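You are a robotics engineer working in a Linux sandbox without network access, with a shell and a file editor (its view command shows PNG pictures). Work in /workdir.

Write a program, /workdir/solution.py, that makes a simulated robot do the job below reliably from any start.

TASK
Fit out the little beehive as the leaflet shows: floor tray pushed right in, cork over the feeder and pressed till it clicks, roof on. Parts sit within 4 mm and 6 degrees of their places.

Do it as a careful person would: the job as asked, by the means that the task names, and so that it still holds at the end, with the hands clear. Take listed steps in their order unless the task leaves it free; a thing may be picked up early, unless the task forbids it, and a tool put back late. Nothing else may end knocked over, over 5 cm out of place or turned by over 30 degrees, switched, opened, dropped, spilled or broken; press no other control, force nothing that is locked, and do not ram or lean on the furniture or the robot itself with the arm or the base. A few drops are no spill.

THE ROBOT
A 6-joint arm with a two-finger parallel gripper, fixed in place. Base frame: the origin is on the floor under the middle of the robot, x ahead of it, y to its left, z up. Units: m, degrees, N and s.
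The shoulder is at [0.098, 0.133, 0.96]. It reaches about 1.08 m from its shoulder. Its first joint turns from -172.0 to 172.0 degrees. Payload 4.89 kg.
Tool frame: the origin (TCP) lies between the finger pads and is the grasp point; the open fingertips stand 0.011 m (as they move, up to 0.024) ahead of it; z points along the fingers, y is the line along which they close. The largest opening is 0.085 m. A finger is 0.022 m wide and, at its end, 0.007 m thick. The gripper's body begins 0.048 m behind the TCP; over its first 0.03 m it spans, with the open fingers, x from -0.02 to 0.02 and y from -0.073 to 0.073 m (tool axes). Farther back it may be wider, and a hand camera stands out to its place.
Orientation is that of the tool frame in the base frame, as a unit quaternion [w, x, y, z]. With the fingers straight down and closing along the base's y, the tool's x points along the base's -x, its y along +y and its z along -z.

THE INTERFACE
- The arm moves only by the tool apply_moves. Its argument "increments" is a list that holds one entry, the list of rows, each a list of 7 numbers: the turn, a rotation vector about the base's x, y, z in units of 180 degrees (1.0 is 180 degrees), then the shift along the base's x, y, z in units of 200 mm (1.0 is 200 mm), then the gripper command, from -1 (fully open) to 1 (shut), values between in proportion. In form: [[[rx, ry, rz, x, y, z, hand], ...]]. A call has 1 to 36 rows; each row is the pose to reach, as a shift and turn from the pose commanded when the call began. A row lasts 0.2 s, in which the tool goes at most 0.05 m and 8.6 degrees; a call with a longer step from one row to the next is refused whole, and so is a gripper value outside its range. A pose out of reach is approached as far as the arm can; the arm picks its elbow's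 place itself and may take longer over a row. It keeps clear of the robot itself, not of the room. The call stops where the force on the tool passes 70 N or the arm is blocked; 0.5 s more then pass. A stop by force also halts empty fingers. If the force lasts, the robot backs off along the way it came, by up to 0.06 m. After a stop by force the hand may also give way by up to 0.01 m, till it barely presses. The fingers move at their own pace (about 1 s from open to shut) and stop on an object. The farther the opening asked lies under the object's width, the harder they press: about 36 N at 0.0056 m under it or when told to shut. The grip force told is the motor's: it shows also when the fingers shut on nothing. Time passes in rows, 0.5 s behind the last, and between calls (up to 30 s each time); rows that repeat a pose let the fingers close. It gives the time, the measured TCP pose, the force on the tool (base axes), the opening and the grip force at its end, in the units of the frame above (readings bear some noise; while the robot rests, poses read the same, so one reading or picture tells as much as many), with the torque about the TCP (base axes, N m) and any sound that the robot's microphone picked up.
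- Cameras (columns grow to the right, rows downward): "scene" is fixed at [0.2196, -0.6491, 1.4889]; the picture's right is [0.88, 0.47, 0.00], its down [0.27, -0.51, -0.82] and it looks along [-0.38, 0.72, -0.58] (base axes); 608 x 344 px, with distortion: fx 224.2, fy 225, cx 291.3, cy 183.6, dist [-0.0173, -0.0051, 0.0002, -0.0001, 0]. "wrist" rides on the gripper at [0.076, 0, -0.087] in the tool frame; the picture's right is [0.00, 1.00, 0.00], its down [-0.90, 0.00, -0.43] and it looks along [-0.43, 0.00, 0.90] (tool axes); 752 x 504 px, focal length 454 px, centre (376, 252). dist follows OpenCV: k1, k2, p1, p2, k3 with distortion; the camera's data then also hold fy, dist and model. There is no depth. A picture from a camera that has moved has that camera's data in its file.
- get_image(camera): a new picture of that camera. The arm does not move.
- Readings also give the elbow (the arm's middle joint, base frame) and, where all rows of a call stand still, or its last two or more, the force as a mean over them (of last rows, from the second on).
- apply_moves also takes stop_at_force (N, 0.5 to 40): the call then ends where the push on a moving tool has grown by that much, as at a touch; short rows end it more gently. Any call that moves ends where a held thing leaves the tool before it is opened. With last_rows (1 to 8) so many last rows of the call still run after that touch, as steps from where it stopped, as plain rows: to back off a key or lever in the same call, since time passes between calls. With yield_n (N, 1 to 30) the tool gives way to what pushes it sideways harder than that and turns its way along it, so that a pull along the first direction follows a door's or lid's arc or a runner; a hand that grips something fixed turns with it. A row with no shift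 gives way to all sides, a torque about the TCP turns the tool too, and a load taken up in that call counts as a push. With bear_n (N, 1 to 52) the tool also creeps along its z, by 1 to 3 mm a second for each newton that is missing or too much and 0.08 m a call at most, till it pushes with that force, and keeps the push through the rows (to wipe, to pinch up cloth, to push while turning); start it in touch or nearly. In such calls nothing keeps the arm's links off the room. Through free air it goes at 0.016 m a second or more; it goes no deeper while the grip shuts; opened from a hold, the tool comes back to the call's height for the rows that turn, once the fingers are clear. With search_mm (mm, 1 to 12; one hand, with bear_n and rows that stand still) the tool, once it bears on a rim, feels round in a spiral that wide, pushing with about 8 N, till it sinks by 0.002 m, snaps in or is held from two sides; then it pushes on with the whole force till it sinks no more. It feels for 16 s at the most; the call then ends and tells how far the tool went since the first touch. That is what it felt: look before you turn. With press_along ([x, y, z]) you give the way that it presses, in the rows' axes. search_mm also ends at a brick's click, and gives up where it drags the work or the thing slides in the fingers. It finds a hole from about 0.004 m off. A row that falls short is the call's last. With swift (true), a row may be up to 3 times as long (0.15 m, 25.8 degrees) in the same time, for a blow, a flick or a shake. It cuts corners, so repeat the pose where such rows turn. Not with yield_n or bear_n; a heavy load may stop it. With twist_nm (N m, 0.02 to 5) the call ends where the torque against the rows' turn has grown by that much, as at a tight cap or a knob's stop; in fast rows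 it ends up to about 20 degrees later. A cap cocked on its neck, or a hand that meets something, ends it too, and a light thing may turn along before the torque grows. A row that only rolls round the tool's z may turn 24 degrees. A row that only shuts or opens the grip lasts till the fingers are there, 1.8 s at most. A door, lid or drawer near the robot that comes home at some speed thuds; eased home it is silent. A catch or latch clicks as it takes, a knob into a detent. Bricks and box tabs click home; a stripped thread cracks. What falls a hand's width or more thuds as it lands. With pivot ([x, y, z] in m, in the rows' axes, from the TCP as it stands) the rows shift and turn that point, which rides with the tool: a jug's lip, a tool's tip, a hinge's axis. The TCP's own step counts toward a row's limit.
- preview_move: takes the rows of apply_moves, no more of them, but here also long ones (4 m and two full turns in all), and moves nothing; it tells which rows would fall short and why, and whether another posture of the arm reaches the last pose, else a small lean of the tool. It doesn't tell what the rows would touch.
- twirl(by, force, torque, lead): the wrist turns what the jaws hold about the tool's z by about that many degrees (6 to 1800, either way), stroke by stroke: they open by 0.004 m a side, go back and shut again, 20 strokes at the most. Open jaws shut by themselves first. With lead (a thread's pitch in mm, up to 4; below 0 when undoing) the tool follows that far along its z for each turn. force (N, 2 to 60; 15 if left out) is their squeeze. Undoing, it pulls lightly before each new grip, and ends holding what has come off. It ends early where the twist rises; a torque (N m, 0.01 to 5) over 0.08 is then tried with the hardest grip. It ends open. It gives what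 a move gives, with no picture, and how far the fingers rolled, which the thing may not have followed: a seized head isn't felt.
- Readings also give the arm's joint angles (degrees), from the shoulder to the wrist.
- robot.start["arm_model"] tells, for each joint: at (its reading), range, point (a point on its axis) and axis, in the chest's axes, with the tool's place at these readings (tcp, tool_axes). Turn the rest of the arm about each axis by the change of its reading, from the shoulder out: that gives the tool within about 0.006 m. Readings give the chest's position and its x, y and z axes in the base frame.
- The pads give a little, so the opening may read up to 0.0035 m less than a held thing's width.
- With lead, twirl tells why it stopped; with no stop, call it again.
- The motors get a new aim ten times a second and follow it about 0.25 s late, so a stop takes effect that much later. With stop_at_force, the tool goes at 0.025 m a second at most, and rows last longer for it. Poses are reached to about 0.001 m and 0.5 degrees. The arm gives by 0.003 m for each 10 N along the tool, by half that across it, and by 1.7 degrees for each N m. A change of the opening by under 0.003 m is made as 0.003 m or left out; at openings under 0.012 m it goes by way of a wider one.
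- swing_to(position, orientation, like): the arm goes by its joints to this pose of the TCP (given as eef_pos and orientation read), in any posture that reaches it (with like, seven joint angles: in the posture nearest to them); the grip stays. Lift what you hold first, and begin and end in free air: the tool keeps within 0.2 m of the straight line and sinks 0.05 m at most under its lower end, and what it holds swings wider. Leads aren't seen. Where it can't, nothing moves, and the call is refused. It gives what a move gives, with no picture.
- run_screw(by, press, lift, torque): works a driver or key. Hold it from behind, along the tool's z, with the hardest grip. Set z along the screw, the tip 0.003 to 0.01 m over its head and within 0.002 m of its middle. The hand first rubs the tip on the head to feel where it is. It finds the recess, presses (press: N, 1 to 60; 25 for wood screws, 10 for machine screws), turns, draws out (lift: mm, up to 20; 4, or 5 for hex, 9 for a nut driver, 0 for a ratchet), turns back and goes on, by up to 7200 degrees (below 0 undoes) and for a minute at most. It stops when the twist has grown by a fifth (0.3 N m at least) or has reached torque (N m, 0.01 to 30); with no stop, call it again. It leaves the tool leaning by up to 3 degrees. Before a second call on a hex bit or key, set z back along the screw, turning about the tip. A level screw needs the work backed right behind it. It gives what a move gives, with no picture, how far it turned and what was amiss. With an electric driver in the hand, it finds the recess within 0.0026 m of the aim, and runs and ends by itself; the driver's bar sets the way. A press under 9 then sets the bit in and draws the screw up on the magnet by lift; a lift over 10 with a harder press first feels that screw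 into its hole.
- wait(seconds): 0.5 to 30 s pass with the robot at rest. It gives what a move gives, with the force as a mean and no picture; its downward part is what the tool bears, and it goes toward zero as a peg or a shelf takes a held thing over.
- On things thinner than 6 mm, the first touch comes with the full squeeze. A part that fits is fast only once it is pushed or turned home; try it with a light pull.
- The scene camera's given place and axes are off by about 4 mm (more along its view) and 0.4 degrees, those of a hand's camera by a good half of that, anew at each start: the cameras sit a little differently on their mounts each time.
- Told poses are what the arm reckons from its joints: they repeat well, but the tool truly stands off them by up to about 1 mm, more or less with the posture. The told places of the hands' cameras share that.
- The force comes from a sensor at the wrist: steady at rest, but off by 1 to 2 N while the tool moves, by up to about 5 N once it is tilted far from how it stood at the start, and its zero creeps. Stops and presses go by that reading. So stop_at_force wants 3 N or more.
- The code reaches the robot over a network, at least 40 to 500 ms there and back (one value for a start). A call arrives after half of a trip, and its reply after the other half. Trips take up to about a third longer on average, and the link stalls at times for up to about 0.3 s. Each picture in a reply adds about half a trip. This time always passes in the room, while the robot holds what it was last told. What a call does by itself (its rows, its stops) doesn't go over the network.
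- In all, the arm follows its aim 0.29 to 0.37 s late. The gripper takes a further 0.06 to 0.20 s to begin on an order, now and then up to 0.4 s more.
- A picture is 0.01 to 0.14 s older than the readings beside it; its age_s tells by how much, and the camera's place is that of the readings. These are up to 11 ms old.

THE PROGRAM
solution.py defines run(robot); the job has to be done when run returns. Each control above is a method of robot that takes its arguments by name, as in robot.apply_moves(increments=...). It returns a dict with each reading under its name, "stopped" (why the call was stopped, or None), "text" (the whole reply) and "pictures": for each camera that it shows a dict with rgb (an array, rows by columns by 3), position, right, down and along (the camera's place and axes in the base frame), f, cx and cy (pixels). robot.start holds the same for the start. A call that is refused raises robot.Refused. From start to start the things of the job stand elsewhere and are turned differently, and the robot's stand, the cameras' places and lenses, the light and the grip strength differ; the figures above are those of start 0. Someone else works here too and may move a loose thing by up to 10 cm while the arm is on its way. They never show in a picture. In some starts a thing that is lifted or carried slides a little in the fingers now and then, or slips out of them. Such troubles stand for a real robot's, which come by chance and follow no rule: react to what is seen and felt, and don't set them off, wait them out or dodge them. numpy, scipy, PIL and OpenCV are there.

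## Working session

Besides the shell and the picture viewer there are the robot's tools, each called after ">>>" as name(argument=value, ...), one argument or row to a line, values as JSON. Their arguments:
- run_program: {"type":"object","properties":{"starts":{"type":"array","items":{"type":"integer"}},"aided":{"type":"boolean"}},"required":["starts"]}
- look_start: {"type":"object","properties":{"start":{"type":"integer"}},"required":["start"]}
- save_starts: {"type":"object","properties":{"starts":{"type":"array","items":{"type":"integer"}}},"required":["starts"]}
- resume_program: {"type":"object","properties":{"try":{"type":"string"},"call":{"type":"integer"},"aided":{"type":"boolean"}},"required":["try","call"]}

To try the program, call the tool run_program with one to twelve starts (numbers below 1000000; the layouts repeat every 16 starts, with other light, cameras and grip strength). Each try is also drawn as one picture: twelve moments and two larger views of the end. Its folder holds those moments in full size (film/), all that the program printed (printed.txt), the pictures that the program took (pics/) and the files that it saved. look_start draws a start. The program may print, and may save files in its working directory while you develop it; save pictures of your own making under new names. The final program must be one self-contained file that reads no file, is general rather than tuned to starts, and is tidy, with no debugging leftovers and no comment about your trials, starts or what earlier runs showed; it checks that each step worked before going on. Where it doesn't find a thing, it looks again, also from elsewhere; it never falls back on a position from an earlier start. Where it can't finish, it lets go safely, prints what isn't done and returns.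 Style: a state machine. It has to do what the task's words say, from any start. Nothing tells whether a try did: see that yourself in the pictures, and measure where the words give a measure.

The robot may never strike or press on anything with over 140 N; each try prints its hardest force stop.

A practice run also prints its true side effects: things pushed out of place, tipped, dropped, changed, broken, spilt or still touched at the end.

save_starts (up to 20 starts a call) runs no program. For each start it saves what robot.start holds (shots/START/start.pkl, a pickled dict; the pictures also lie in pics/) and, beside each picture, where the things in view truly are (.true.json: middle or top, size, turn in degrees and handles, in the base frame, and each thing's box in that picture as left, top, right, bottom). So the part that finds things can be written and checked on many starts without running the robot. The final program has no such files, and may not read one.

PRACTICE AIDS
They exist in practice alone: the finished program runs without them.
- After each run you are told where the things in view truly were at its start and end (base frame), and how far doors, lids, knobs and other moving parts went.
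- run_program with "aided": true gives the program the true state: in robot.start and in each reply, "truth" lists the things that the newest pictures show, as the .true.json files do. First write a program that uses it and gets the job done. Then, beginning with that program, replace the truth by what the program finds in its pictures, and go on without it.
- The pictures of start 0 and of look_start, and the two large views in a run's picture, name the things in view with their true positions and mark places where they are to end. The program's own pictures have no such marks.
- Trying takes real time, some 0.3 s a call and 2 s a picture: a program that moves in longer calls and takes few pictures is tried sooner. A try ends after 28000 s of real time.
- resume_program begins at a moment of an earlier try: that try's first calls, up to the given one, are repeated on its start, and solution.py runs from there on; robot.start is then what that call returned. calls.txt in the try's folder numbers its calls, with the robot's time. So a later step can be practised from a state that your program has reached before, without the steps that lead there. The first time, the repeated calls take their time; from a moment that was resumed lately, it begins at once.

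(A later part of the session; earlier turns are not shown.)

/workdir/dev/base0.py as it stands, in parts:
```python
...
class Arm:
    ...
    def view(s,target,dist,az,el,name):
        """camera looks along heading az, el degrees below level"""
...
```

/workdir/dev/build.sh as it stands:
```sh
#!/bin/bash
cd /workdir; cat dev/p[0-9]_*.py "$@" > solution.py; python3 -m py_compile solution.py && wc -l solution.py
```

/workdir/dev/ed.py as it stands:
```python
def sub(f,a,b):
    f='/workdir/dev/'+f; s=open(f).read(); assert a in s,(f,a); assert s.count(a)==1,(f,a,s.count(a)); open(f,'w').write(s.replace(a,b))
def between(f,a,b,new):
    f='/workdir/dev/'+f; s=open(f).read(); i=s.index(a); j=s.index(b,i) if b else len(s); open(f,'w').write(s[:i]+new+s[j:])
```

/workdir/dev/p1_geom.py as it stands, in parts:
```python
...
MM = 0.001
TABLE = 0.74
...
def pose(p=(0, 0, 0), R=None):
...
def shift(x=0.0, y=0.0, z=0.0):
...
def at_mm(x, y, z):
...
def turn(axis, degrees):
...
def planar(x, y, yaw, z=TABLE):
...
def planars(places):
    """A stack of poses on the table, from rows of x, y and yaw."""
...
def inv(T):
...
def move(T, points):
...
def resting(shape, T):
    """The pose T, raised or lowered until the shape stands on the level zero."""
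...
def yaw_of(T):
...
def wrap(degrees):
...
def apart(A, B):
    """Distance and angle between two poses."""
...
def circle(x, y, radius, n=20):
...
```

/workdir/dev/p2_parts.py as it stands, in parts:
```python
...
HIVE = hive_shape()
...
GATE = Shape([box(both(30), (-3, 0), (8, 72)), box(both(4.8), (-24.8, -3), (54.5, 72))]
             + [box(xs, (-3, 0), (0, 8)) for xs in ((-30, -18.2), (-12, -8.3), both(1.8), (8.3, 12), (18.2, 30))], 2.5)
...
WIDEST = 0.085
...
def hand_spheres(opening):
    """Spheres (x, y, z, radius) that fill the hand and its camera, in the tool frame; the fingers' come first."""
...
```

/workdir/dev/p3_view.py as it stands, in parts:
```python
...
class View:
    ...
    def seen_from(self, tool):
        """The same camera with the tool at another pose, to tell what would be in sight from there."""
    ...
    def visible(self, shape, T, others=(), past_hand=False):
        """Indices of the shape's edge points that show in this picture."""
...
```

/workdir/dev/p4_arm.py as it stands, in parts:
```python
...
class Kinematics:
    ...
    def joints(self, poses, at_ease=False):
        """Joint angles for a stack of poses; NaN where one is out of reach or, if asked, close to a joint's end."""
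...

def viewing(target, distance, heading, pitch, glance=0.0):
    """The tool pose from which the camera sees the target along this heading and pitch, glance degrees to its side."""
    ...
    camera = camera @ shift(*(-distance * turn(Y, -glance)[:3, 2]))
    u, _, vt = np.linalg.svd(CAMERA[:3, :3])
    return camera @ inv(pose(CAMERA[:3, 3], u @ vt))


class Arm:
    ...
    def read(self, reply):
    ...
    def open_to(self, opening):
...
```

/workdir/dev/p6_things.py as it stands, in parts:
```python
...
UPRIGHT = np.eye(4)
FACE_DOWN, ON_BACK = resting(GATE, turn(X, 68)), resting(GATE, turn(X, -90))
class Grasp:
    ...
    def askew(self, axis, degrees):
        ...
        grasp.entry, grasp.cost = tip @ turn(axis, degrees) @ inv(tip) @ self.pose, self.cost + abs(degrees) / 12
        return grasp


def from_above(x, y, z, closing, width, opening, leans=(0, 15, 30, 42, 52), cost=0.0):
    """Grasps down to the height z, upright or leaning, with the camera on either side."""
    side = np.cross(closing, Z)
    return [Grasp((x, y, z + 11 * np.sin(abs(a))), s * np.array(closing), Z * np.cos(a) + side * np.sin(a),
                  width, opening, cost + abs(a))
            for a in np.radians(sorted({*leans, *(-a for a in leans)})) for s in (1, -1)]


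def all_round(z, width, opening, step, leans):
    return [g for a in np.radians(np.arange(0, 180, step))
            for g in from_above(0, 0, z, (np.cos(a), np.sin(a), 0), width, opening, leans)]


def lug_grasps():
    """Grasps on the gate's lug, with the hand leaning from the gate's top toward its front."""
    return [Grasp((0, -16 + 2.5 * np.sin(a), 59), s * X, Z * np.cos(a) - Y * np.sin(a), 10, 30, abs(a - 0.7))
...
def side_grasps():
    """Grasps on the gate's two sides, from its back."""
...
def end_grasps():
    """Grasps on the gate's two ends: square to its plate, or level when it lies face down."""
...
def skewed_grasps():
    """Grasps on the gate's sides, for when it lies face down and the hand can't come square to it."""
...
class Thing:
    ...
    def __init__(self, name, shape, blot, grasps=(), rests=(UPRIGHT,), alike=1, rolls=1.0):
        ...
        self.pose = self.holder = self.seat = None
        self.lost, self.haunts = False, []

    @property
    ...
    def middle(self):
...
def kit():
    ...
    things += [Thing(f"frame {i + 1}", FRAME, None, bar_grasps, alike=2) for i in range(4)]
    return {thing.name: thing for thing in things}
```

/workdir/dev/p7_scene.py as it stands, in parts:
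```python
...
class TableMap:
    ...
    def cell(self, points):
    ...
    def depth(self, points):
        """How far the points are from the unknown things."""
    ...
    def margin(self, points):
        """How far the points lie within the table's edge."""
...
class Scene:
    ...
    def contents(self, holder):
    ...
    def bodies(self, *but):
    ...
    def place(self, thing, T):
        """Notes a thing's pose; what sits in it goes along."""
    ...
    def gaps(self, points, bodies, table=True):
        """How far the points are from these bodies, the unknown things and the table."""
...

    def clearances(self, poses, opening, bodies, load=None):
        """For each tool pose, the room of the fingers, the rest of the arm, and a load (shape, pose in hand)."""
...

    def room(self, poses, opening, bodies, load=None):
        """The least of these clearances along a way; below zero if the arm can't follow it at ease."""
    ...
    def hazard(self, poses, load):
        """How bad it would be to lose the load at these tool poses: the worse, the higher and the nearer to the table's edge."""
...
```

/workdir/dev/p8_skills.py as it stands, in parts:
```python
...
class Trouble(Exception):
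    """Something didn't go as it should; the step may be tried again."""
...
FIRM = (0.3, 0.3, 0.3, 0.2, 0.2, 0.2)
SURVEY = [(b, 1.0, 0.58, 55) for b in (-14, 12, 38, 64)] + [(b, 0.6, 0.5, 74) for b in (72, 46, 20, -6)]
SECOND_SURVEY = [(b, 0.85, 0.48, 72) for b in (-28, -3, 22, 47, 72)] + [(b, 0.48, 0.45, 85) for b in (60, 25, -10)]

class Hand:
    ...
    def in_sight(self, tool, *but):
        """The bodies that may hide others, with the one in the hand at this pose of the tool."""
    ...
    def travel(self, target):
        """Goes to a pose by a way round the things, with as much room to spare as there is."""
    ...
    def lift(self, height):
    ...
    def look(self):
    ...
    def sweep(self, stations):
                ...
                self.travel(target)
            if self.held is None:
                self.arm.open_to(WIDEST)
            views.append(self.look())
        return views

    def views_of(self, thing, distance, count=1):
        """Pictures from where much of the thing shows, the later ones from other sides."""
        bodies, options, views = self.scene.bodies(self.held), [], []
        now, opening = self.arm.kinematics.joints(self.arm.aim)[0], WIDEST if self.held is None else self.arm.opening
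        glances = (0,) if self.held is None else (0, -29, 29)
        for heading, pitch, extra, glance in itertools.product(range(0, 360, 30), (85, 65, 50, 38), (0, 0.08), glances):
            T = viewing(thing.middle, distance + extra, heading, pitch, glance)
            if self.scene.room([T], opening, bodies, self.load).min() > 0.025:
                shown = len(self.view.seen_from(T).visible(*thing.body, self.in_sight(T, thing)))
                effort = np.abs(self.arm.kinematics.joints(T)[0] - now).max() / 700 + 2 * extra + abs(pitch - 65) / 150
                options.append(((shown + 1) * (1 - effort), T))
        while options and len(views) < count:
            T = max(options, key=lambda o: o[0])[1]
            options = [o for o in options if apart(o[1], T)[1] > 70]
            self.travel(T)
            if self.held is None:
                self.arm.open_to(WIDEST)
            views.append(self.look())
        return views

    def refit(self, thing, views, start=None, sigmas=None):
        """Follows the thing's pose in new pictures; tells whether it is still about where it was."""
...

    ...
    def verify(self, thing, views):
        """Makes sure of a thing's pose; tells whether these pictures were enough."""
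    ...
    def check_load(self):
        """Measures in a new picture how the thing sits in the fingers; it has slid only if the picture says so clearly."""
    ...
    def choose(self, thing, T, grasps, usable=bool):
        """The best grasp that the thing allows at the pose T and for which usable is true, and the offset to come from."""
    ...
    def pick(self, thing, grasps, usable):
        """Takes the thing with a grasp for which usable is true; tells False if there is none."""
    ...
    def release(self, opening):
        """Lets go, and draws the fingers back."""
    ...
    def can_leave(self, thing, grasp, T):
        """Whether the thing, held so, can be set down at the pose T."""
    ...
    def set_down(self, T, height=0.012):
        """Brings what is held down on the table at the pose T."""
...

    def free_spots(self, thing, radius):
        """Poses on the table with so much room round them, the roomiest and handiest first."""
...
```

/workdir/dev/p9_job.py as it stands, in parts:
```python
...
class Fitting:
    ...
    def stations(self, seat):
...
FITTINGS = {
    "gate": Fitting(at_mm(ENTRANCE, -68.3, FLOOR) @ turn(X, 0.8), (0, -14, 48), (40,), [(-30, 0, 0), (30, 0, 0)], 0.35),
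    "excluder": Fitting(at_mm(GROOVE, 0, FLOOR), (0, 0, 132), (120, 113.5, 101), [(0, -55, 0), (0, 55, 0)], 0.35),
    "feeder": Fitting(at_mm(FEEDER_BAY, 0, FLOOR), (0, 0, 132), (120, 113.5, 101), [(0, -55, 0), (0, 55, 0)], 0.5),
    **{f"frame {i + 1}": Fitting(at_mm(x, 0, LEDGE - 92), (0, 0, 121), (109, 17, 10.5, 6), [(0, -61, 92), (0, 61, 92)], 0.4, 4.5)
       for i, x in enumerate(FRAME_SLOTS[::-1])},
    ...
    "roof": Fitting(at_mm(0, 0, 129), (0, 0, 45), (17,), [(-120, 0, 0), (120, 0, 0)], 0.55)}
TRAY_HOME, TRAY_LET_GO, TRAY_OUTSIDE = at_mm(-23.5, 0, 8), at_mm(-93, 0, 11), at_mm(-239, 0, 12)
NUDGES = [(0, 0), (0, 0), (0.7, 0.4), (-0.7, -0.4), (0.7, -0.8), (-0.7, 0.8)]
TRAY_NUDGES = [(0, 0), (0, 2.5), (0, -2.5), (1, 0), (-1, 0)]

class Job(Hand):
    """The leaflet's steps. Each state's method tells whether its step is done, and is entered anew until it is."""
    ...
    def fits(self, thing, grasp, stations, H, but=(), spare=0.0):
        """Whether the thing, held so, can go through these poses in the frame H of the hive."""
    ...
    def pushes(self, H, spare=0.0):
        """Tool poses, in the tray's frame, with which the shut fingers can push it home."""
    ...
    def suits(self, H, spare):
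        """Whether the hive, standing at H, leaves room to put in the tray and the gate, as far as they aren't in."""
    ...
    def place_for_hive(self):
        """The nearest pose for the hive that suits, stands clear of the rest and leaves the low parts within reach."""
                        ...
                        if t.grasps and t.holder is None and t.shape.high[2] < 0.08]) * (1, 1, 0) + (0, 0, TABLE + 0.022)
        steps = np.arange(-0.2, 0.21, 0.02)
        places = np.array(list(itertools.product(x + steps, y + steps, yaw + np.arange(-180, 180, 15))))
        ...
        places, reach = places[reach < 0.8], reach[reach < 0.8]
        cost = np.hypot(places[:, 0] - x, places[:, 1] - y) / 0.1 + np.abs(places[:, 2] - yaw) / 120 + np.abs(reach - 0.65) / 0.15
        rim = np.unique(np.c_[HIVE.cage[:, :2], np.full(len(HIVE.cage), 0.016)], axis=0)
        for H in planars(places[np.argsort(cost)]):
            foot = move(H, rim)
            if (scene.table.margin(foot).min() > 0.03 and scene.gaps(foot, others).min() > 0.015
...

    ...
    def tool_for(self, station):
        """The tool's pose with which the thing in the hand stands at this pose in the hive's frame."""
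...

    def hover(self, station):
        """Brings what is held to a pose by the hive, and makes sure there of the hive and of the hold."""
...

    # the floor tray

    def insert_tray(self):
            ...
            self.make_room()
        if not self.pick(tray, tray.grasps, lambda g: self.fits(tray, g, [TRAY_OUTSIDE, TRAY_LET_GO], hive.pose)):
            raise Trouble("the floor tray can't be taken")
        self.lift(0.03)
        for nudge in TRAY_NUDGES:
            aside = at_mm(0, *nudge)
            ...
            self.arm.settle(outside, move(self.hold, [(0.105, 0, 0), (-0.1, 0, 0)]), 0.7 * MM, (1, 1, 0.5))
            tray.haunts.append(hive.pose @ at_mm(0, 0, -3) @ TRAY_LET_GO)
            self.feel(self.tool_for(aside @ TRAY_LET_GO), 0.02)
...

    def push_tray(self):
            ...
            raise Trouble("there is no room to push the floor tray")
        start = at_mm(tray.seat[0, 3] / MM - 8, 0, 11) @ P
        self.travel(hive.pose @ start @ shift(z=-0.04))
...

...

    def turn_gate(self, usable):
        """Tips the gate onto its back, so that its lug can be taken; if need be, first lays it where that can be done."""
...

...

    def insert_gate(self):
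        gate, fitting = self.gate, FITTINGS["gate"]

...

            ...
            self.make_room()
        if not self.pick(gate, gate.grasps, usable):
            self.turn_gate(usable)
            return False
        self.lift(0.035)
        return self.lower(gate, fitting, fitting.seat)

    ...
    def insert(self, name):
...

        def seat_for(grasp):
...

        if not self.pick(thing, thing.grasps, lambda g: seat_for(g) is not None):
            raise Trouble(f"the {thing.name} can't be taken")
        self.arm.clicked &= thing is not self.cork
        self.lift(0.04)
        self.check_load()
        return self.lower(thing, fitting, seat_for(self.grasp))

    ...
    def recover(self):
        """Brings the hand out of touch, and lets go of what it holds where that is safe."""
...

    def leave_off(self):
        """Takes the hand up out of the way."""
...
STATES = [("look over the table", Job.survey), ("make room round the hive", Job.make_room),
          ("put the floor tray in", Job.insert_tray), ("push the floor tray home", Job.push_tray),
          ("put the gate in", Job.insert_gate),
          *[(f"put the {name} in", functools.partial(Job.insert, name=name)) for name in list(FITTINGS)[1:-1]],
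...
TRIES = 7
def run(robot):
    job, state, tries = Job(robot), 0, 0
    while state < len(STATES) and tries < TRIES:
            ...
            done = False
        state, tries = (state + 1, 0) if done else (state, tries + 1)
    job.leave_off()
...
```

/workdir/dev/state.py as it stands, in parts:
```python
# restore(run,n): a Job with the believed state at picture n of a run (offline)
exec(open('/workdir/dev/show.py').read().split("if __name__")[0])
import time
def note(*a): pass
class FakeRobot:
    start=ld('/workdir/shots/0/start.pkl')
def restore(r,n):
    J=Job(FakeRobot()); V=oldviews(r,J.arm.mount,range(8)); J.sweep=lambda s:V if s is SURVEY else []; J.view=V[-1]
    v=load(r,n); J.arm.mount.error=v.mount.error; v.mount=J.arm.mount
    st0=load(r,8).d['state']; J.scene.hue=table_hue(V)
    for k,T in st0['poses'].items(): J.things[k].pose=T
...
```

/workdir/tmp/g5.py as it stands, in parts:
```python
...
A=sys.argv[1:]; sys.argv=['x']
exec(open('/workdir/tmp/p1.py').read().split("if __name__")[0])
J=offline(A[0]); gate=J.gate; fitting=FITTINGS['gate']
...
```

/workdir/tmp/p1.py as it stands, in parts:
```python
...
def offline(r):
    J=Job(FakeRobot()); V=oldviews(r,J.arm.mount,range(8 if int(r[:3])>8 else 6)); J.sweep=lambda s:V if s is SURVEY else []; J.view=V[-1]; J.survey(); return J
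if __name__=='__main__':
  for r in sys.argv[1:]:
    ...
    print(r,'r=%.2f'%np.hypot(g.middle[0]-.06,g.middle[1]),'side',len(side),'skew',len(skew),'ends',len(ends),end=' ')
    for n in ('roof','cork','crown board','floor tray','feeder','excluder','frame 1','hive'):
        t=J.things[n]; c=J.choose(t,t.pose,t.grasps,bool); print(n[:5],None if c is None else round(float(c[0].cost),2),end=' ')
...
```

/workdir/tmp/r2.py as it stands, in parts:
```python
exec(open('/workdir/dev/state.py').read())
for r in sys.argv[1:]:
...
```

```bash
cd /workdir; cat dev/lay.py | head -40; cat > tmp/r3.py <<'EOF'
exec(open('/workdir/dev/state.py').read())
def top(J,extra=(),S=700):
    im=np.full((900,900,3),255,np.uint8)
    px=lambda P:np.int32(np.c_[(0.85-P[:,1])*S,(1.3-P[:,0])*S])
    C=np.array(list(itertools.product(np.arange(0,1.3,.005),np.arange(-.44,.85,.005)))); P=np.c_[C,np.full(len(C),TABLE+.01)]
    u=np.clip(px(P),2,896); m=J.scene.table.margin(P)>0; d=J.scene.table.depth(P)<0.001
    for k,c in ((m,(200,230,200)),(d,(120,120,120))):
        for a in range(-2,2):
            for b in range(-2,2): im[u[k,1]+a,u[k,0]+b]=c
    for n,t in J.things.items():
        if t.pose is not None:
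            h=cv2.convexHull(px(move(t.pose,t.shape.corners))); cv2.polylines(im,[h],True,(0,0,200),1); q=px(t.middle[None])[0]; cv2.putText(im,n[:5],(q[0]-15,q[1]),0,0.4,(0,0,0),1)
            if n=='floor tray': cv2.circle(im,tuple(px(move(t.pose,[(-0.1,0,0)]))[0]),5,(255,0,0),-1)
            if n=='hive': cv2.circle(im,tuple(px(move(t.pose,[(-0.122,0,0)]))[0]),5,(255,0,255),-1)
    for sh,T in extra: cv2.polylines(im,[cv2.convexHull(px(move(T,sh.corners)))],True,(255,0,0),1)
    return im
if __name__=='__main__':
  ims=[]
  for r,n in (('021_start11',12),('021_start14',12)):
    J=restore(r,n); t=J.tray; B=J.scene.bodies(t)+[t.body]
    print(r,[(round(g.cost,2),J.scene.room([t.pose@g.entry],g.opening,B).round(3).tolist(),J.fits(t,g,[TRAY_OUTSIDE,TRAY_LET_GO],J.hive.pose)) for g in t.grasps])
    ims.append(top(J))
  exec(open('/workdir/tmp/p1.py').read().split("if __name__")[0].split("start.pkl')")[1])
  J=offline('021_start8'); ims.append(top(J))
  sv(cv2.resize(grid(ims,3),None,fx=0.7,fy=0.7,interpolation=cv2.INTER_AREA))
EOF
OMP_NUM_THREADS=1 python3 tmp/r3.py
```

```text
exec(open('/workdir/dev/ld.py').read())
def layout(s):
    D={}
    fs=glob.glob(f'/workdir/shots/{s}/pics/*.true.json')
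    class V: pass
    vs=[]
    for f in fs:
        d=json.load(open(f)); v=V(); v.truth=d if isinstance(d,list) else d.get('things',d); vs.append(v)
    return truths(vs)
def topdown(items,scale=330,extra=None,title=''):
    W,H=int(1.15*scale),int(1.25*scale)
    im=np.full((H,W,3),255,np.uint8)
    def px(p): # picture: up = +x, left = +y
        p=np.atleast_2d(p); return np.stack([(0.9-p[:,1])*scale,(1.25-p[:,0])*scale],1).astype(np.int32)
    c=px([0.06,0])[0]
    for r in (0.925,1.05): cv2.circle(im,tuple(int(x) for x in c),int(r*scale),(200,200,200),1)
    col={'hive body':(220,180,0),'floor tray':(150,150,150),'entrance gate':(0,0,255),'feeder':(0,150,0),'hive roof':(200,0,0),'cork':(255,120,0),'crown board':(180,140,90)}
    for n,sh,T in items:
        for so in sh.solids:
            cv2.polylines(im,[cv2.convexHull(px(move(T,so.corners)))],True,col.get(n,(90,60,30)),1)
    if extra: extra(im,px)
    cv2.putText(im,title,(5,15),0,0.5,(0,0,0),1)
    return im
if __name__=='__main__':
    sv(grid([topdown(layout(s),title=str(s)) for s in range(16)],4))
021_start11 [(np.float64(0.52), [-1.0, -1.0, -1.0], False), (np.float64(0.52), [0.004, 0.011, 1.0], False), (np.float64(0.26), [-1.0, -1.0, -1.0], False), (np.float64(0.26), [0.004, -0.024, 1.0], False), (np.float64(0.0), [-1.0, -1.0, -1.0], True), (np.float64(0.0), [0.003, -0.056, 1.0], False), (np.float64(0.26), [-1.0, -1.0, -1.0], True), (np.float64(0.26), [-1.0, -1.0, -1.0], False), (np.float64(0.52), [-1.0, -1.0, -1.0], True), (np.float64(0.52), [-1.0, -1.0, -1.0], False)]
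021_start14 [(np.float64(0.52), [-1.0, -1.0, -1.0], False), (np.float64(0.52), [0.004, 0.007, 1.0], False), (np.float64(0.26), [-1.0, -1.0, -1.0], True), (np.float64(0.26), [0.004, 0.013, 1.0], False), (np.float64(0.0), [-1.0, -1.0, -1.0], True), (np.float64(0.0), [0.003, 0.014, 1.0], False), (np.float64(0.26), [-1.0, -1.0, -1.0], True), (np.float64(0.26), [0.004, 0.013, 1.0], False), (np.float64(0.52), [-1.0, -1.0, -1.0], False), (np.float64(0.52), [0.004, 0.011, 1.0], False)]
```

View /workdir/tmp/o.png

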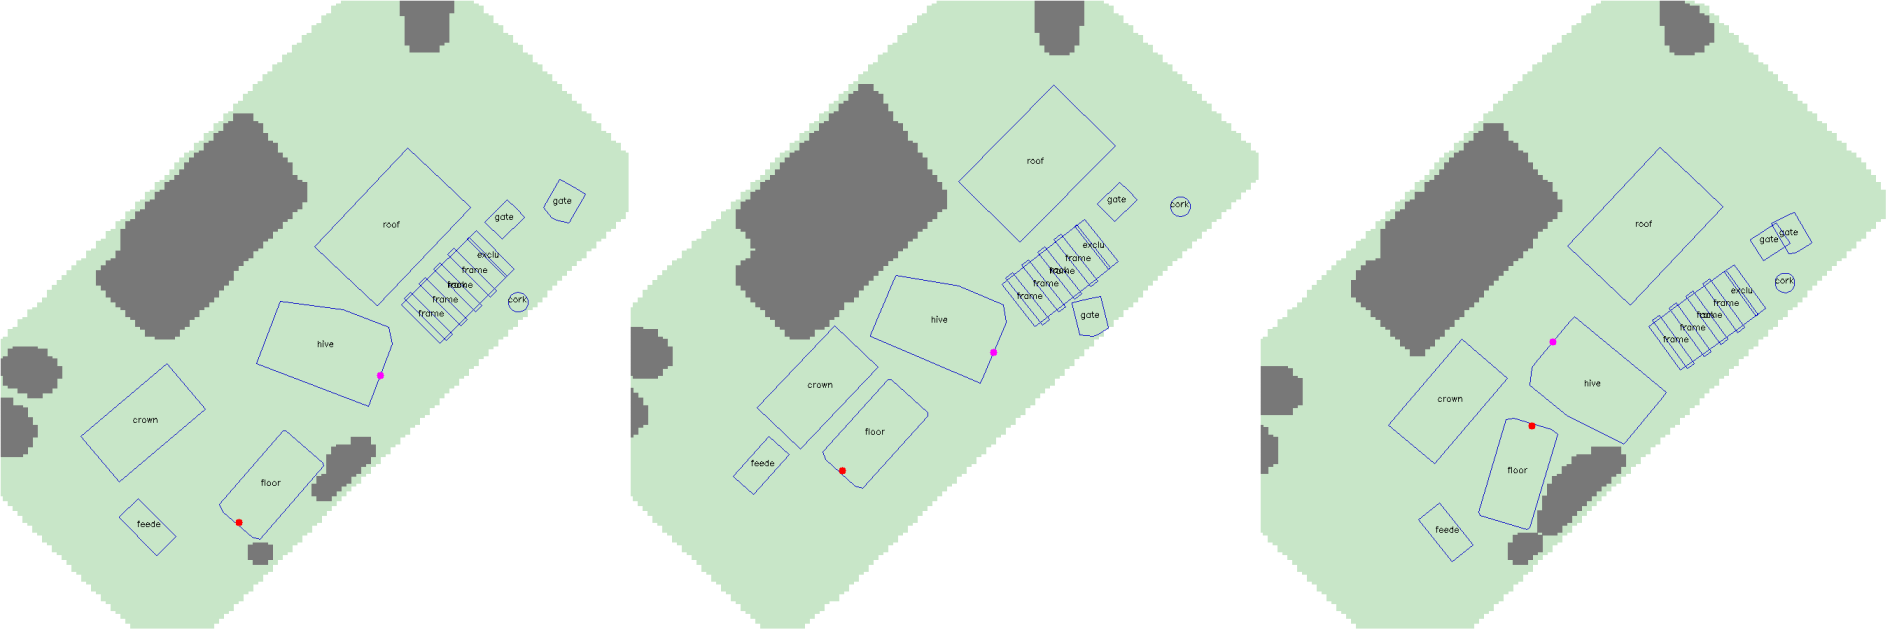

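```bash
cd /workdir; cat > tmp/e.py <<'EOF'
exec(open('/workdir/dev/ed.py').read())
sub('p8_skills.py','''SURVEY = [(b, 1.0, 0.58, 55) for b in (-14, 12, 38, 64)] + [(b, 0.6, 0.5, 74) for b in (72, 46, 20, -6)]
''','''SURVEY = ([(b, 1.0, 0.58, 55) for b in (-14, 12, 38, 64)] + [(b, 0.6, 0.5, 74) for b in (72, 46, 20, -6)]
          + [(b, 0.42, 0.42, 86) for b in (15, 55)])
''')
between('p8_skills.py','    def views_of','    def refit','''    def views_of(self, thing, distance, count=1):
        """Pictures from where much of the thing shows, the later ones from other sides."""
        bodies, options, views = self.scene.bodies(), [], []
        now = self.arm.kinematics.joints(self.arm.aim)[0]
        for heading, pitch, extra in itertools.product(range(0, 360, 30), (85, 65, 50, 38), (0, 0.08)):
            T = viewing(thing.middle, distance + extra, heading, pitch)
            if self.scene.room([T], WIDEST, bodies).min() > 0.025:
                shown = len(self.view.seen_from(T).visible(*thing.body, self.in_sight(T, thing)))
                effort = np.abs(self.arm.kinematics.joints(T)[0] - now).max() / 700 + 2 * extra + abs(pitch - 65) / 150
                options.append(((shown + 1) * (1 - effort), T))
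        while options and len(views) < count:
            T = max(options, key=lambda o: o[0])[1]
            options = [o for o in options if apart(o[1], T)[1] > 70]
            self.travel(T)
            self.arm.open_to(WIDEST)
            views.append(self.look())
        return views

''')
sub('p8_skills.py','''            if self.held is None:
                self.arm.open_to(WIDEST)
            views.append(self.look())
        return views

    def views_of''','''            self.arm.open_to(WIDEST)
            views.append(self.look())
        return views

    def views_of''')
between('p4_arm.py','def viewing','    u, _, vt','''def viewing(target, distance, heading, pitch):
    """The tool pose from which the camera sees the target along this heading and pitch."""
    camera = shift(*target) @ turn(Z, heading) @ turn(Y, 90 + pitch) @ turn(Z, 90) @ shift(z=-distance)
''')
between('p9_job.py','    def hover','    # the floor tray','''    def sight_of_hive(self, tool):
        """How many of the hive's edge points that show from here past the load fix its place, in the weaker direction."""
        k = self.view.seen_from(tool).visible(*self.hive.body, self.in_sight(tool, self.hive))
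        return np.sum(1 - np.abs(HIVE.tangents[k, :2]), 0).min()

    def peek(self, tool):
        """Measures the hive from a place beside this pose, where the load doesn't hide it."""
        bodies, best = self.scene.bodies(self.held), (25, None)
        for radius, rise in itertools.product((0.05, 0.09, 0.14, 0.2), (0.003, 0.04)):
            for T in (shift(x, y, rise) @ tool for x, y in circle(0, 0, radius, 12)):
                if self.scene.room([T], self.arm.opening, bodies, self.load).min() > 0.01:
                    worth = min(self.sight_of_hive(T), 120) / (1 + 4 * radius + self.scene.hazard(T, self.load) / 3)
                    best = max(best, (worth, T), key=lambda b: b[0])
        if best[1] is not None:
            self.travel(best[1])
            self.check_load()
            if not self.refit(self.hive, [self.view]):
                raise Trouble("the hive isn't where it was")

    def hover(self, station):
        """Brings what is held to a pose by the hive, and makes sure there of the hive and of the hold."""
        blind = self.sight_of_hive(self.tool_for(station)) < 45
        note("sight", self.sight_of_hive(self.tool_for(station)))
        if blind and self.held is not self.tray:
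            self.peek(self.tool_for(station))
        for _ in range(3):
            if np.dot(apart(self.arm.aim, self.tool_for(station)), (1, MM)) > 3 * MM:
                self.travel(self.tool_for(station))
            self.check_load()
            if np.any(np.greater(apart(inv(self.hold), self.grasp.pose), (8 * MM, 10))):
                raise Trouble(f"the {self.held.name} has slid in the fingers")
            if not self.refit(self.hive, [self.view], sigmas=(0.5, 0.5, 0.3, 0.03, 0.03, 0.3) if blind else None) and not blind:
                raise Trouble("the hive isn't where it was")
            if np.dot(apart(self.arm.aim, self.tool_for(station)), (1, MM)) < 12 * MM:
                return
        raise Trouble(f"the {self.held.name} can't be brought in line")

''')
sub('p9_job.py','at_mm(-93, 0, 11), at_mm(-239, 0, 12)','at_mm(-93, 0, 10), at_mm(-239, 0, 10.5)')
sub('p9_job.py','[(0, 0), (0, 2.5), (0, -2.5), (1, 0), (-1, 0)]','[(0, 0), (0, -2.2), (0, 2.5), (1, -1), (-1, 1)]')
sub('p9_job.py','hive.pose @ at_mm(0, 0, -3) @ TRAY_LET_GO','hive.pose @ at_mm(0, 0, -2) @ TRAY_LET_GO')
sub('p9_job.py','start = at_mm(tray.seat[0, 3] / MM - 8, 0, 11) @ P','start = at_mm(tray.seat[0, 3] / MM - 8, 0, 11) @ P')
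sub('p9_job.py','''    def leave_off(self):''','''    def resume(self):
        """After a trouble, makes sure of the hive before the step is taken again."""
        if self.scene.table is not None:
            self.verify(self.hive, self.views_of(self.hive, 0.3, 2))

    def leave_off(self):''')
between('p9_job.py','    job, state, tries = Job','        state, tries = (state','''    job, state, tries, troubled = Job(robot), 0, 0, False
    while state < len(STATES) and tries < TRIES:
        task, enter = STATES[state]
        note("STATE", task)
        try:
            if troubled:
                job.resume()
            done, troubled = enter(job), False
        except (Trouble, robot.Refused) as trouble:
            print(f"While trying to {task}: {trouble}.")
            note("TROUBLE", trouble)
            job.recover()
            done, troubled = False, True
''')
# general regrasp
between('p9_job.py','    def turn_gate','    def insert_gate','')
sub('p9_job.py','''        if not self.pick(gate, gate.grasps, usable):
            self.turn_gate(usable)
            return False
        self.lift(0.035)
''','''        self.take(gate, usable)
''')
sub('p9_job.py','''        if not self.pick(tray, tray.grasps, lambda g: self.fits(tray, g, [TRAY_OUTSIDE, TRAY_LET_GO], hive.pose)):
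            raise Trouble("the floor tray can't be taken")
        self.lift(0.03)
''','''        self.take(tray, lambda g: self.fits(tray, g, [TRAY_OUTSIDE, TRAY_LET_GO], hive.pose))
''')
sub('p9_job.py','''        if not self.pick(thing, thing.grasps, lambda g: seat_for(g) is not None):
            raise Trouble(f"the {thing.name} can't be taken")
        self.arm.clicked &= thing is not self.cork
        self.lift(0.04)
        self.check_load()
''','''        self.take(thing, lambda g: seat_for(g) is not None)
        self.arm.clicked &= thing is not self.cork
''')
s=open('/workdir/dev/p8_skills.py').read()
s+='''
    def lay_anew(self, thing, wanted):
        """Lays the thing down so that one of the wanted grasps can be had, or else in a way that is a step toward that."""
        spots = self.free_spots(thing, thing.shape.radius + 0.012)
        for lay in thing.lays:
            places = list(itertools.islice((S for S in spots if self.choose(thing, S @ lay.rest, wanted)), 30))

            @functools.cache
            def landing(grasp):
                options = ((S @ T, S @ lay.rest) for T in lay.releases if grasp.clears_table(T) for S in places)
                return next((pair for pair in options if self.can_leave(thing, grasp, pair[0])), None)

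            if self.pick(thing, lay.grasps, landing):
                T, after = landing(self.grasp)
                self.lift(0.03)
                self.check_load()
                self.set_down(T)
                self.release(min(self.grasp.opening + 15 * MM, WIDEST))
                thing.pose, thing.haunts = after, [after]
                self.verify(thing, self.views_of(thing, 0.2 + thing.shape.radius))
                return
            wanted = list(itertools.islice(filter(landing, sorted(lay.grasps, key=lambda g: g.cost)), 40))
        raise Trouble(f"the {thing.name} can't be taken")

    def take(self, thing, usable):
        """Lifts the thing with a grasp for which usable is true, laying it anew first as often as it takes."""
        for _ in range(5):
            if self.pick(thing, thing.grasps, usable):
                self.lift(0.04 if thing.shape.high[2] > 0.08 else 0.025)
                return self.check_load()
            self.lay_anew(thing, list(filter(usable, thing.grasps)))
        raise Trouble(f"the {thing.name} doesn't come to lie so that it can be taken")
'''
open('/workdir/dev/p8_skills.py','w').write(s)
sub('p6_things.py','''        return grasp


def from_above''','''        return grasp

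    def clears_table(self, T):
        """Whether the open hand is clear of the table when the thing has the pose T over it."""
        spheres = hand_spheres(self.opening)
        return (move(T @ self.pose, spheres[:, :3])[:, 2] > spheres[:, 3]).all()


class Lay:
    """A way to lay a thing on the table: how it comes to rest, the poses in which it may be let go, and the grasps to use."""

    def __init__(self, shape, rest, grasps, releases=None):
        centring = shift(*-move(rest, shape.middle)[:2])
        self.rest, self.grasps = centring @ rest, grasps
        self.releases = [centring @ resting(shape, T) for T in releases or [rest]]


def from_above''')
sub('p6_things.py','''        self.lost, self.haunts = False, []
''','''        self.lost, self.haunts, self.lays = False, [], [Lay(shape, UPRIGHT, grasps)]
''')
sub('p6_things.py','''    return {thing.name: thing for thing in things}''','''    things = {thing.name: thing for thing in things}
    things["gate"].lays = [Lay(GATE, ON_BACK, side_grasps(), [shift(y=-6 * MM) @ turn(X, -a) for a in (32, 24, 17)]),
                           Lay(GATE, FACE_DOWN, side_grasps() + skewed_grasps() + end_grasps(), [turn(X, a) for a in (69, 77, 85)])]
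    return things''')
EOF
python3 tmp/e.py; sed -i 's/range(8 if int(r\[:3\])>8 else 6)/range(10 if int(r[:3])>21 else 8 if int(r[:3])>8 else 6)/' tmp/p1.py
sed -i 's/oldviews(r,J.arm.mount,range(8))/oldviews(r,J.arm.mount,range(NS(r)))/; s/load(r,8)/load(r,NS(r))/; s/^def note/NS=lambda r:10 if int(r[:3])>21 else 8\ndef note/' dev/state.py
cat > tmp/r4.py <<'EOF'
exec(open('/workdir/tmp/p1.py').read().split("if __name__")[0])
K=Job(FakeRobot()).arm.kinematics
if len(sys.argv)<2:
  for b,r,d,p in SURVEY+SECOND_SURVEY: print(b,r,K.joints(viewing(move(planar(*K.shoulder[:2],b),(r,0,0)),d,b,p),True).round(0))
for r in sys.argv[1:]:
    J=offline(r); tm=J.scene.table
    cells=np.stack(np.meshgrid(*map(np.arange, tm.SIZE), indexing="ij"), -1) * tm.CELL + tm.CORNER
    near=np.hypot(cells[...,0]-.06,cells[...,1])<0.5
    for a in tm.away: a[near]=np.maximum(a[near],0.1)
    t0=time.time(); s=J.suits(J.hive.pose,0.004); H=J.hive.pose
    try:
        if not s: H=J.place_for_hive()
        print(r,s,(H[:2,3]-J.hive.pose[:2,3]).round(2),round(wrap(yaw_of(H)-yaw_of(J.hive.pose))),'%.0fs'%(time.time()-t0),'edge %.2f'%tm.margin(H[:3,3]),end=' ')
        J.scene.place(J.hive,H); t=J.tray
        print('tray',J.choose(t,t.pose,t.grasps,lambda g:J.fits(t,g,[TRAY_OUTSIDE,TRAY_LET_GO],H)) is not None)
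    except Trouble as e: print(r,e,'%.0fs'%(time.time()-t0))
EOF
export OMP_NUM_THREADS=1; python3 tmp/r4.py; (python3 tmp/r4.py 020_start{0,3,4,5,10} 021_start{6,7,8} > tmp/a.txt &  python3 tmp/r4.py 021_start{9,11,12,13,14,15,17,18} > tmp/b.txt; wait); cat tmp/a.txt tmp/b.txt
```

```text
-14 1.0 [[-25.  30.  54.  94.  88. -11.]]
12 1.0 [[  1.  30.  54.  94.  88. -11.]]
38 1.0 [[ 27.  30.  54.  94.  88. -11.]]
64 1.0 [[ 53.  30.  54.  94.  88. -11.]]
72 0.6 [[ 58.   8.  83.  82.  92. -14.]]
46 0.6 [[ 32.   8.  83.  82.  92. -14.]]
20 0.6 [[  6.   8.  83.  82.  92. -14.]]
-6 0.6 [[-20.   8.  83.  82.  92. -14.]]
15 0.42 [[  0.   3.  98.  80.  95. -14.]]
55 0.42 [[ 40.   3.  98.  80.  95. -14.]]
-28 0.85 [[-38.  46.  29.  68.  91. -10.]]
-3 0.85 [[-13.  46.  29.  68.  91. -10.]]
22 0.85 [[ 12.  46.  29.  68.  91. -10.]]
47 0.85 [[ 37.  46.  29.  68.  91. -10.]]
72 0.85 [[ 62.  46.  29.  68.  91. -10.]]
60 0.48 [[ 46.   9.  87.  76.  95. -13.]]
25 0.48 [[ 11.   9.  87.  76.  95. -13.]]
-10 0.48 [[-24.   9.  87.  76.  95. -13.]]
020_start0 False [-0.02  0.04] -150 1s edge 0.28 tray True
020_start3 True [0. 0.] 0 0s edge 0.21 tray True
020_start4 False [0.02 0.02] 15 0s edge 0.29 tray True
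020_start5 True [0. 0.] 0 0s edge 0.22 tray True
020_start10 False [-0. -0.] 120 0s edge 0.23 tray True
021_start6 False [ 0.04 -0.  ] 90 1s edge 0.25 tray True
021_start7 False [0.02 0.02] 0 0s edge 0.22 tray True
021_start8 there is no place for the hive 3s
021_start9 True [0. 0.] 0 0s edge 0.25 tray True
021_start11 False [-0. -0.] 15 0s edge 0.25 tray False
021_start12 False [ 0.02 -0.  ] 0 0s edge 0.20 tray True
021_start13 False [-0.02 -0.  ] 15 0s edge 0.22 tray True
021_start14 False [-0.    0.02] 15 0s edge 0.25 tray False
021_start15 False [-0.    0.02] -60 0s edge 0.20 tray True
021_start17 True [0. 0.] 0 0s edge 0.22 tray True
021_start18 False [0.06 0.04] 105 1s edge 0.25 tray True
```

```bash
cd /workdir; cat > tmp/r5.py <<'EOF'
exec(open('/workdir/tmp/p1.py').read().split("if __name__")[0])
exec('def top'+open('/workdir/tmp/r3.py').read().split('def top')[1].split('if __name__')[0])
J=self=offline('021_start8'); tm=J.scene.table
cells=np.stack(np.meshgrid(*map(np.arange, tm.SIZE), indexing="ij"), -1) * tm.CELL + tm.CORNER
near=np.hypot(cells[...,0]-.06,cells[...,1])<0.5
for a in tm.away: a[near]=np.maximum(a[near],0.1)
hive, scene = self.hive, self.scene
x, y, yaw = *hive.pose[:2, 3], yaw_of(hive.pose)
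others = scene.bodies(hive, *scene.contents(hive))
low = np.array([move(t.pose, t.grasps[0].pose[:3, 3]) for t in self.things.values() if t.grasps and t.holder is None and t.shape.high[2] < 0.08]) * (1, 1, 0) + (0, 0, TABLE + 0.022)
steps = np.arange(-0.6, 0.61, 0.02)
places = np.array(list(itertools.product(x + steps, y + steps, yaw + np.arange(-180, 180, 15))))
reach = np.linalg.norm(places[:, :2] - self.arm.kinematics.shoulder[:2], axis=1); places=places[(reach<0.88)&(tm.margin(places)>0.09)]
rim = np.unique(np.c_[HIVE.cage[:, :2], np.full(len(HIVE.cage), 0.016)], axis=0)
E=[];tray=J.tray;gate=J.gate;fitting=FITTINGS['gate']
for H in planars(places):
    foot = move(H, rim)
    if scene.table.margin(foot).min() > 0.03 and scene.gaps(foot, others).min() > 0.015:
        a=HIVE.depth(move(inv(H), low)).min()
        b=any(self.fits(tray, g, [TRAY_OUTSIDE, TRAY_LET_GO], H, spare=0.012) for g in tray.grasps if g.cost < 0.1)
        c=next(self.pushes(H, 0.012), None) is not None
        d=any(self.fits(gate, g, fitting.stations(fitting.seat), H, [tray], 0.012) for g in gate.grasps if g.cost < 0.15 and g.pose[2, 0] < 0)
        E.append((*H[:2,3],yaw_of(H),a,b,c,d))
E=np.array(E); print(len(E),E[:,4:].mean(0)); print(E[(E[:,4]>0)&(E[:,5]>0)][:40])
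EOF
OMP_NUM_THREADS=1 python3 tmp/r5.py
```

```text
448 [0.2254 0.1942 0.4353]
[[  0.144    0.5979  35.3992   0.2129   1.       1.       0.    ]
 [  0.164    0.6179  35.3992   0.2059   1.       1.       0.    ]
 [  0.184    0.6379  35.3992   0.2106   1.       1.       0.    ]
 [  0.184    0.6579  50.3992   0.2527   1.       1.       0.    ]
 [  0.204    0.6379  20.3992   0.1833   1.       1.       0.    ]
 [  0.204    0.6579  35.3992   0.2153   1.       1.       0.    ]
 [  0.204    0.6779  50.3992   0.25     1.       1.       0.    ]
 [  0.224    0.6179  -9.6008   0.1623   1.       1.       0.    ]
 [  0.224    0.6379   5.3992   0.1258   1.       1.       0.    ]
 [  0.224    0.6579  20.3992   0.1873   1.       1.       0.    ]
 [  0.224    0.6579  35.3992   0.2037   1.       1.       0.    ]
 [  0.224    0.6779  35.3992   0.22     1.       1.       0.    ]
 [  0.224    0.6979  50.3992   0.2473   1.       1.       1.    ]
 [  0.244    0.6179 -24.6008   0.1593   1.       1.       1.    ]
 [  0.244    0.6379 -24.6008   0.1677   1.       1.       0.    ]
 [  0.244    0.6379  -9.6008   0.1459   1.       1.       0.    ]
 [  0.244    0.6579   5.3992   0.1365   1.       1.       0.    ]
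 [  0.244    0.6579  20.3992   0.1685   1.       1.       0.    ]
 [  0.244    0.6779  20.3992   0.1768   1.       1.       0.    ]
 [  0.244    0.6779  35.3992   0.2084   1.       1.       0.    ]
 [  0.244    0.6979  35.3992   0.2247   1.       1.       0.    ]
 [  0.264    0.6179 -39.6008   0.1415   1.       1.       1.    ]
 [  0.264    0.6379 -24.6008   0.1495   1.       1.       0.    ]
 [  0.264    0.6579 -24.6008   0.1578   1.       1.       0.    ]
 [  0.264    0.6579  -9.6008   0.1295   1.       1.       0.    ]
 [  0.264    0.6579   5.3992   0.1347   1.       1.       0.    ]
 [  0.264    0.6779   5.3992   0.1546   1.       1.       0.    ]
 [  0.264    0.6779  20.3992   0.1698   1.       1.       0.    ]
 [  0.264    0.6979  20.3992   0.1886   1.       1.       0.    ]
 [  0.284    0.6579 -24.6008   0.1396   1.       1.       0.    ]
 [  0.284    0.6579  -9.6008   0.1098   1.       1.       0.    ]
 [  0.284    0.6579   5.3992   0.1328   1.       1.       0.    ]
 [  0.284    0.6779 -24.6008   0.1479   1.       1.       0.    ]
 [  0.284    0.6779  -9.6008   0.1131   1.       1.       0.    ]
 [  0.284    0.6779   5.3992   0.1527   1.       1.       0.    ]
 [  0.284    0.6779  20.3992   0.1629   1.       1.       0.    ]
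 [  0.284    0.6979   5.3992   0.1726   1.       1.       0.    ]
 [  0.284    0.6979  20.3992   0.1816   1.       1.       0.    ]
 [  0.304    0.6779 -24.6008   0.1297   1.       1.       0.    ]
 [  0.304    0.6779  -9.6008   0.1008   1.       1.       0.    ]]
```

```bash
cd /workdir; cat > tmp/e.py <<'EOF'
exec(open('/workdir/dev/ed.py').read())
between('p9_job.py','        steps = np.arange(-0.2, 0.21','        cost = np.hypot','''        cells = scene.free_cells(0.02, others, 0.08)[0]
        places = np.array([(*cell[:2], yaw + angle) for cell in cells for angle in range(-180, 180, 15)]).reshape(-1, 3)
        reach = np.linalg.norm(places[:, :2] - self.arm.kinematics.shoulder[:2], axis=1)
''')
sub('p9_job.py','''        rim = np.unique(np.c_[HIVE.cage[:, :2], np.full(len(HIVE.cage), 0.016)], axis=0)
        for H in planars(places[np.argsort(cost)]):
            foot = move(H, rim)
            if (scene.table.margin(foot).min() > 0.03 and scene.gaps(foot, others).min() > 0.015
                    and HIVE''','''        for H in planars(places[np.argsort(cost)]):
            if (scene.is_free(HIVE, H, others) and HIVE''')
sub('p7_scene.py','''    def clearances(self''','''    def free_cells(self, step, bodies, radius):
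        """Points of the table within easy reach that have so much room round them, and their room."""
        cells = self.cells(step, self.kinematics.shoulder, 0.85)
        points = np.c_[cells, np.full(len(cells), TABLE + 0.003)]
        room = np.minimum(self.gaps(points, bodies, table=False), self.table.margin(points) - 0.02)
        return points[room > radius], room[room > radius]

    def is_free(self, shape, T, bodies):
        """Whether a thing at T would stand well on the table and clear of these bodies."""
        foot = move(T, shape.cage) * (1, 1, 0) + (0, 0, TABLE + 0.003)
        return self.table.margin(foot).min() > 0.03 and self.gaps(np.vstack([foot, foot + 0.03 * Z]), bodies, table=False).min() > 0.015

    def clearances(self''')
between('p8_skills.py','    def free_spots','            @functools.cache','''    def free_spots(self, thing, goal):
        """Poses on the table for a thing on its way to a goal, the roomiest and handiest first."""
        points, room = self.scene.free_cells(0.03, self.scene.bodies(thing), 0.055)
        reach, to_thing, to_goal = (np.linalg.norm((points - p)[:, :2], axis=1)
                                    for p in (self.arm.kinematics.shoulder, thing.middle, goal))
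        cost = 0.5 * np.abs(reach - 0.62) + 0.3 * (to_thing + to_goal) - 4 * np.minimum(room, thing.shape.radius + 0.04)
        chosen = []
        for point in points[np.argsort(cost)]:
            if all(np.linalg.norm(point - c) > 0.07 for c in chosen):
                chosen.append(point)
        return [planar(*point[:2], yaw) for point in chosen[:16] for yaw in range(0, 360, 30)]

    def lay_anew(self, thing, wanted):
        """Lays the thing down so that one of the wanted grasps can be had, or else in a way that is a step toward that."""
        spots, others = self.free_spots(thing, self.scene.things["hive"].middle), self.scene.bodies(thing)
        for lay in thing.lays:
            places = (S for S in spots if self.scene.is_free(thing.shape, S @ lay.rest, others) and self.choose(thing, S @ lay.rest, wanted))
            places = list(itertools.islice(places, 50))

''')
EOF
python3 tmp/e.py; export OMP_NUM_THREADS=1; (python3 tmp/r4.py 020_start{0,4,10} 021_start{6,7,8} > tmp/a.txt &  python3 tmp/r4.py 021_start{11,12,13,14,15,18} > tmp/b.txt; wait); cat tmp/a.txt tmp/b.txt; dev/build.sh dev/dbg.py
```

```text
020_start0 False [-0.01  0.05] -150 1s edge 0.30 tray True
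020_start4 False [0.01 0.01] 15 0s edge 0.27 tray True
020_start10 False [ 0.01 -0.01] 120 1s edge 0.23 tray True
021_start6 False [0.06 0.01] 75 1s edge 0.27 tray True
021_start7 False [0.02 0.03] 0 0s edge 0.22 tray True
021_start8 False [0.04 0.04] -165 1s edge 0.23 tray True
021_start11 False [0.   0.01] 15 0s edge 0.26 tray False
021_start12 False [0.01 0.  ] 0 0s edge 0.20 tray True
021_start13 False [-0.    0.03] 15 0s edge 0.25 tray True
021_start14 False [-0.01  0.02] 15 0s edge 0.24 tray False
021_start15 False [0.01 0.03] -60 1s edge 0.22 tray True
021_start18 False [0.08 0.07] 90 2s edge 0.28 tray True
1862 solution.py
```

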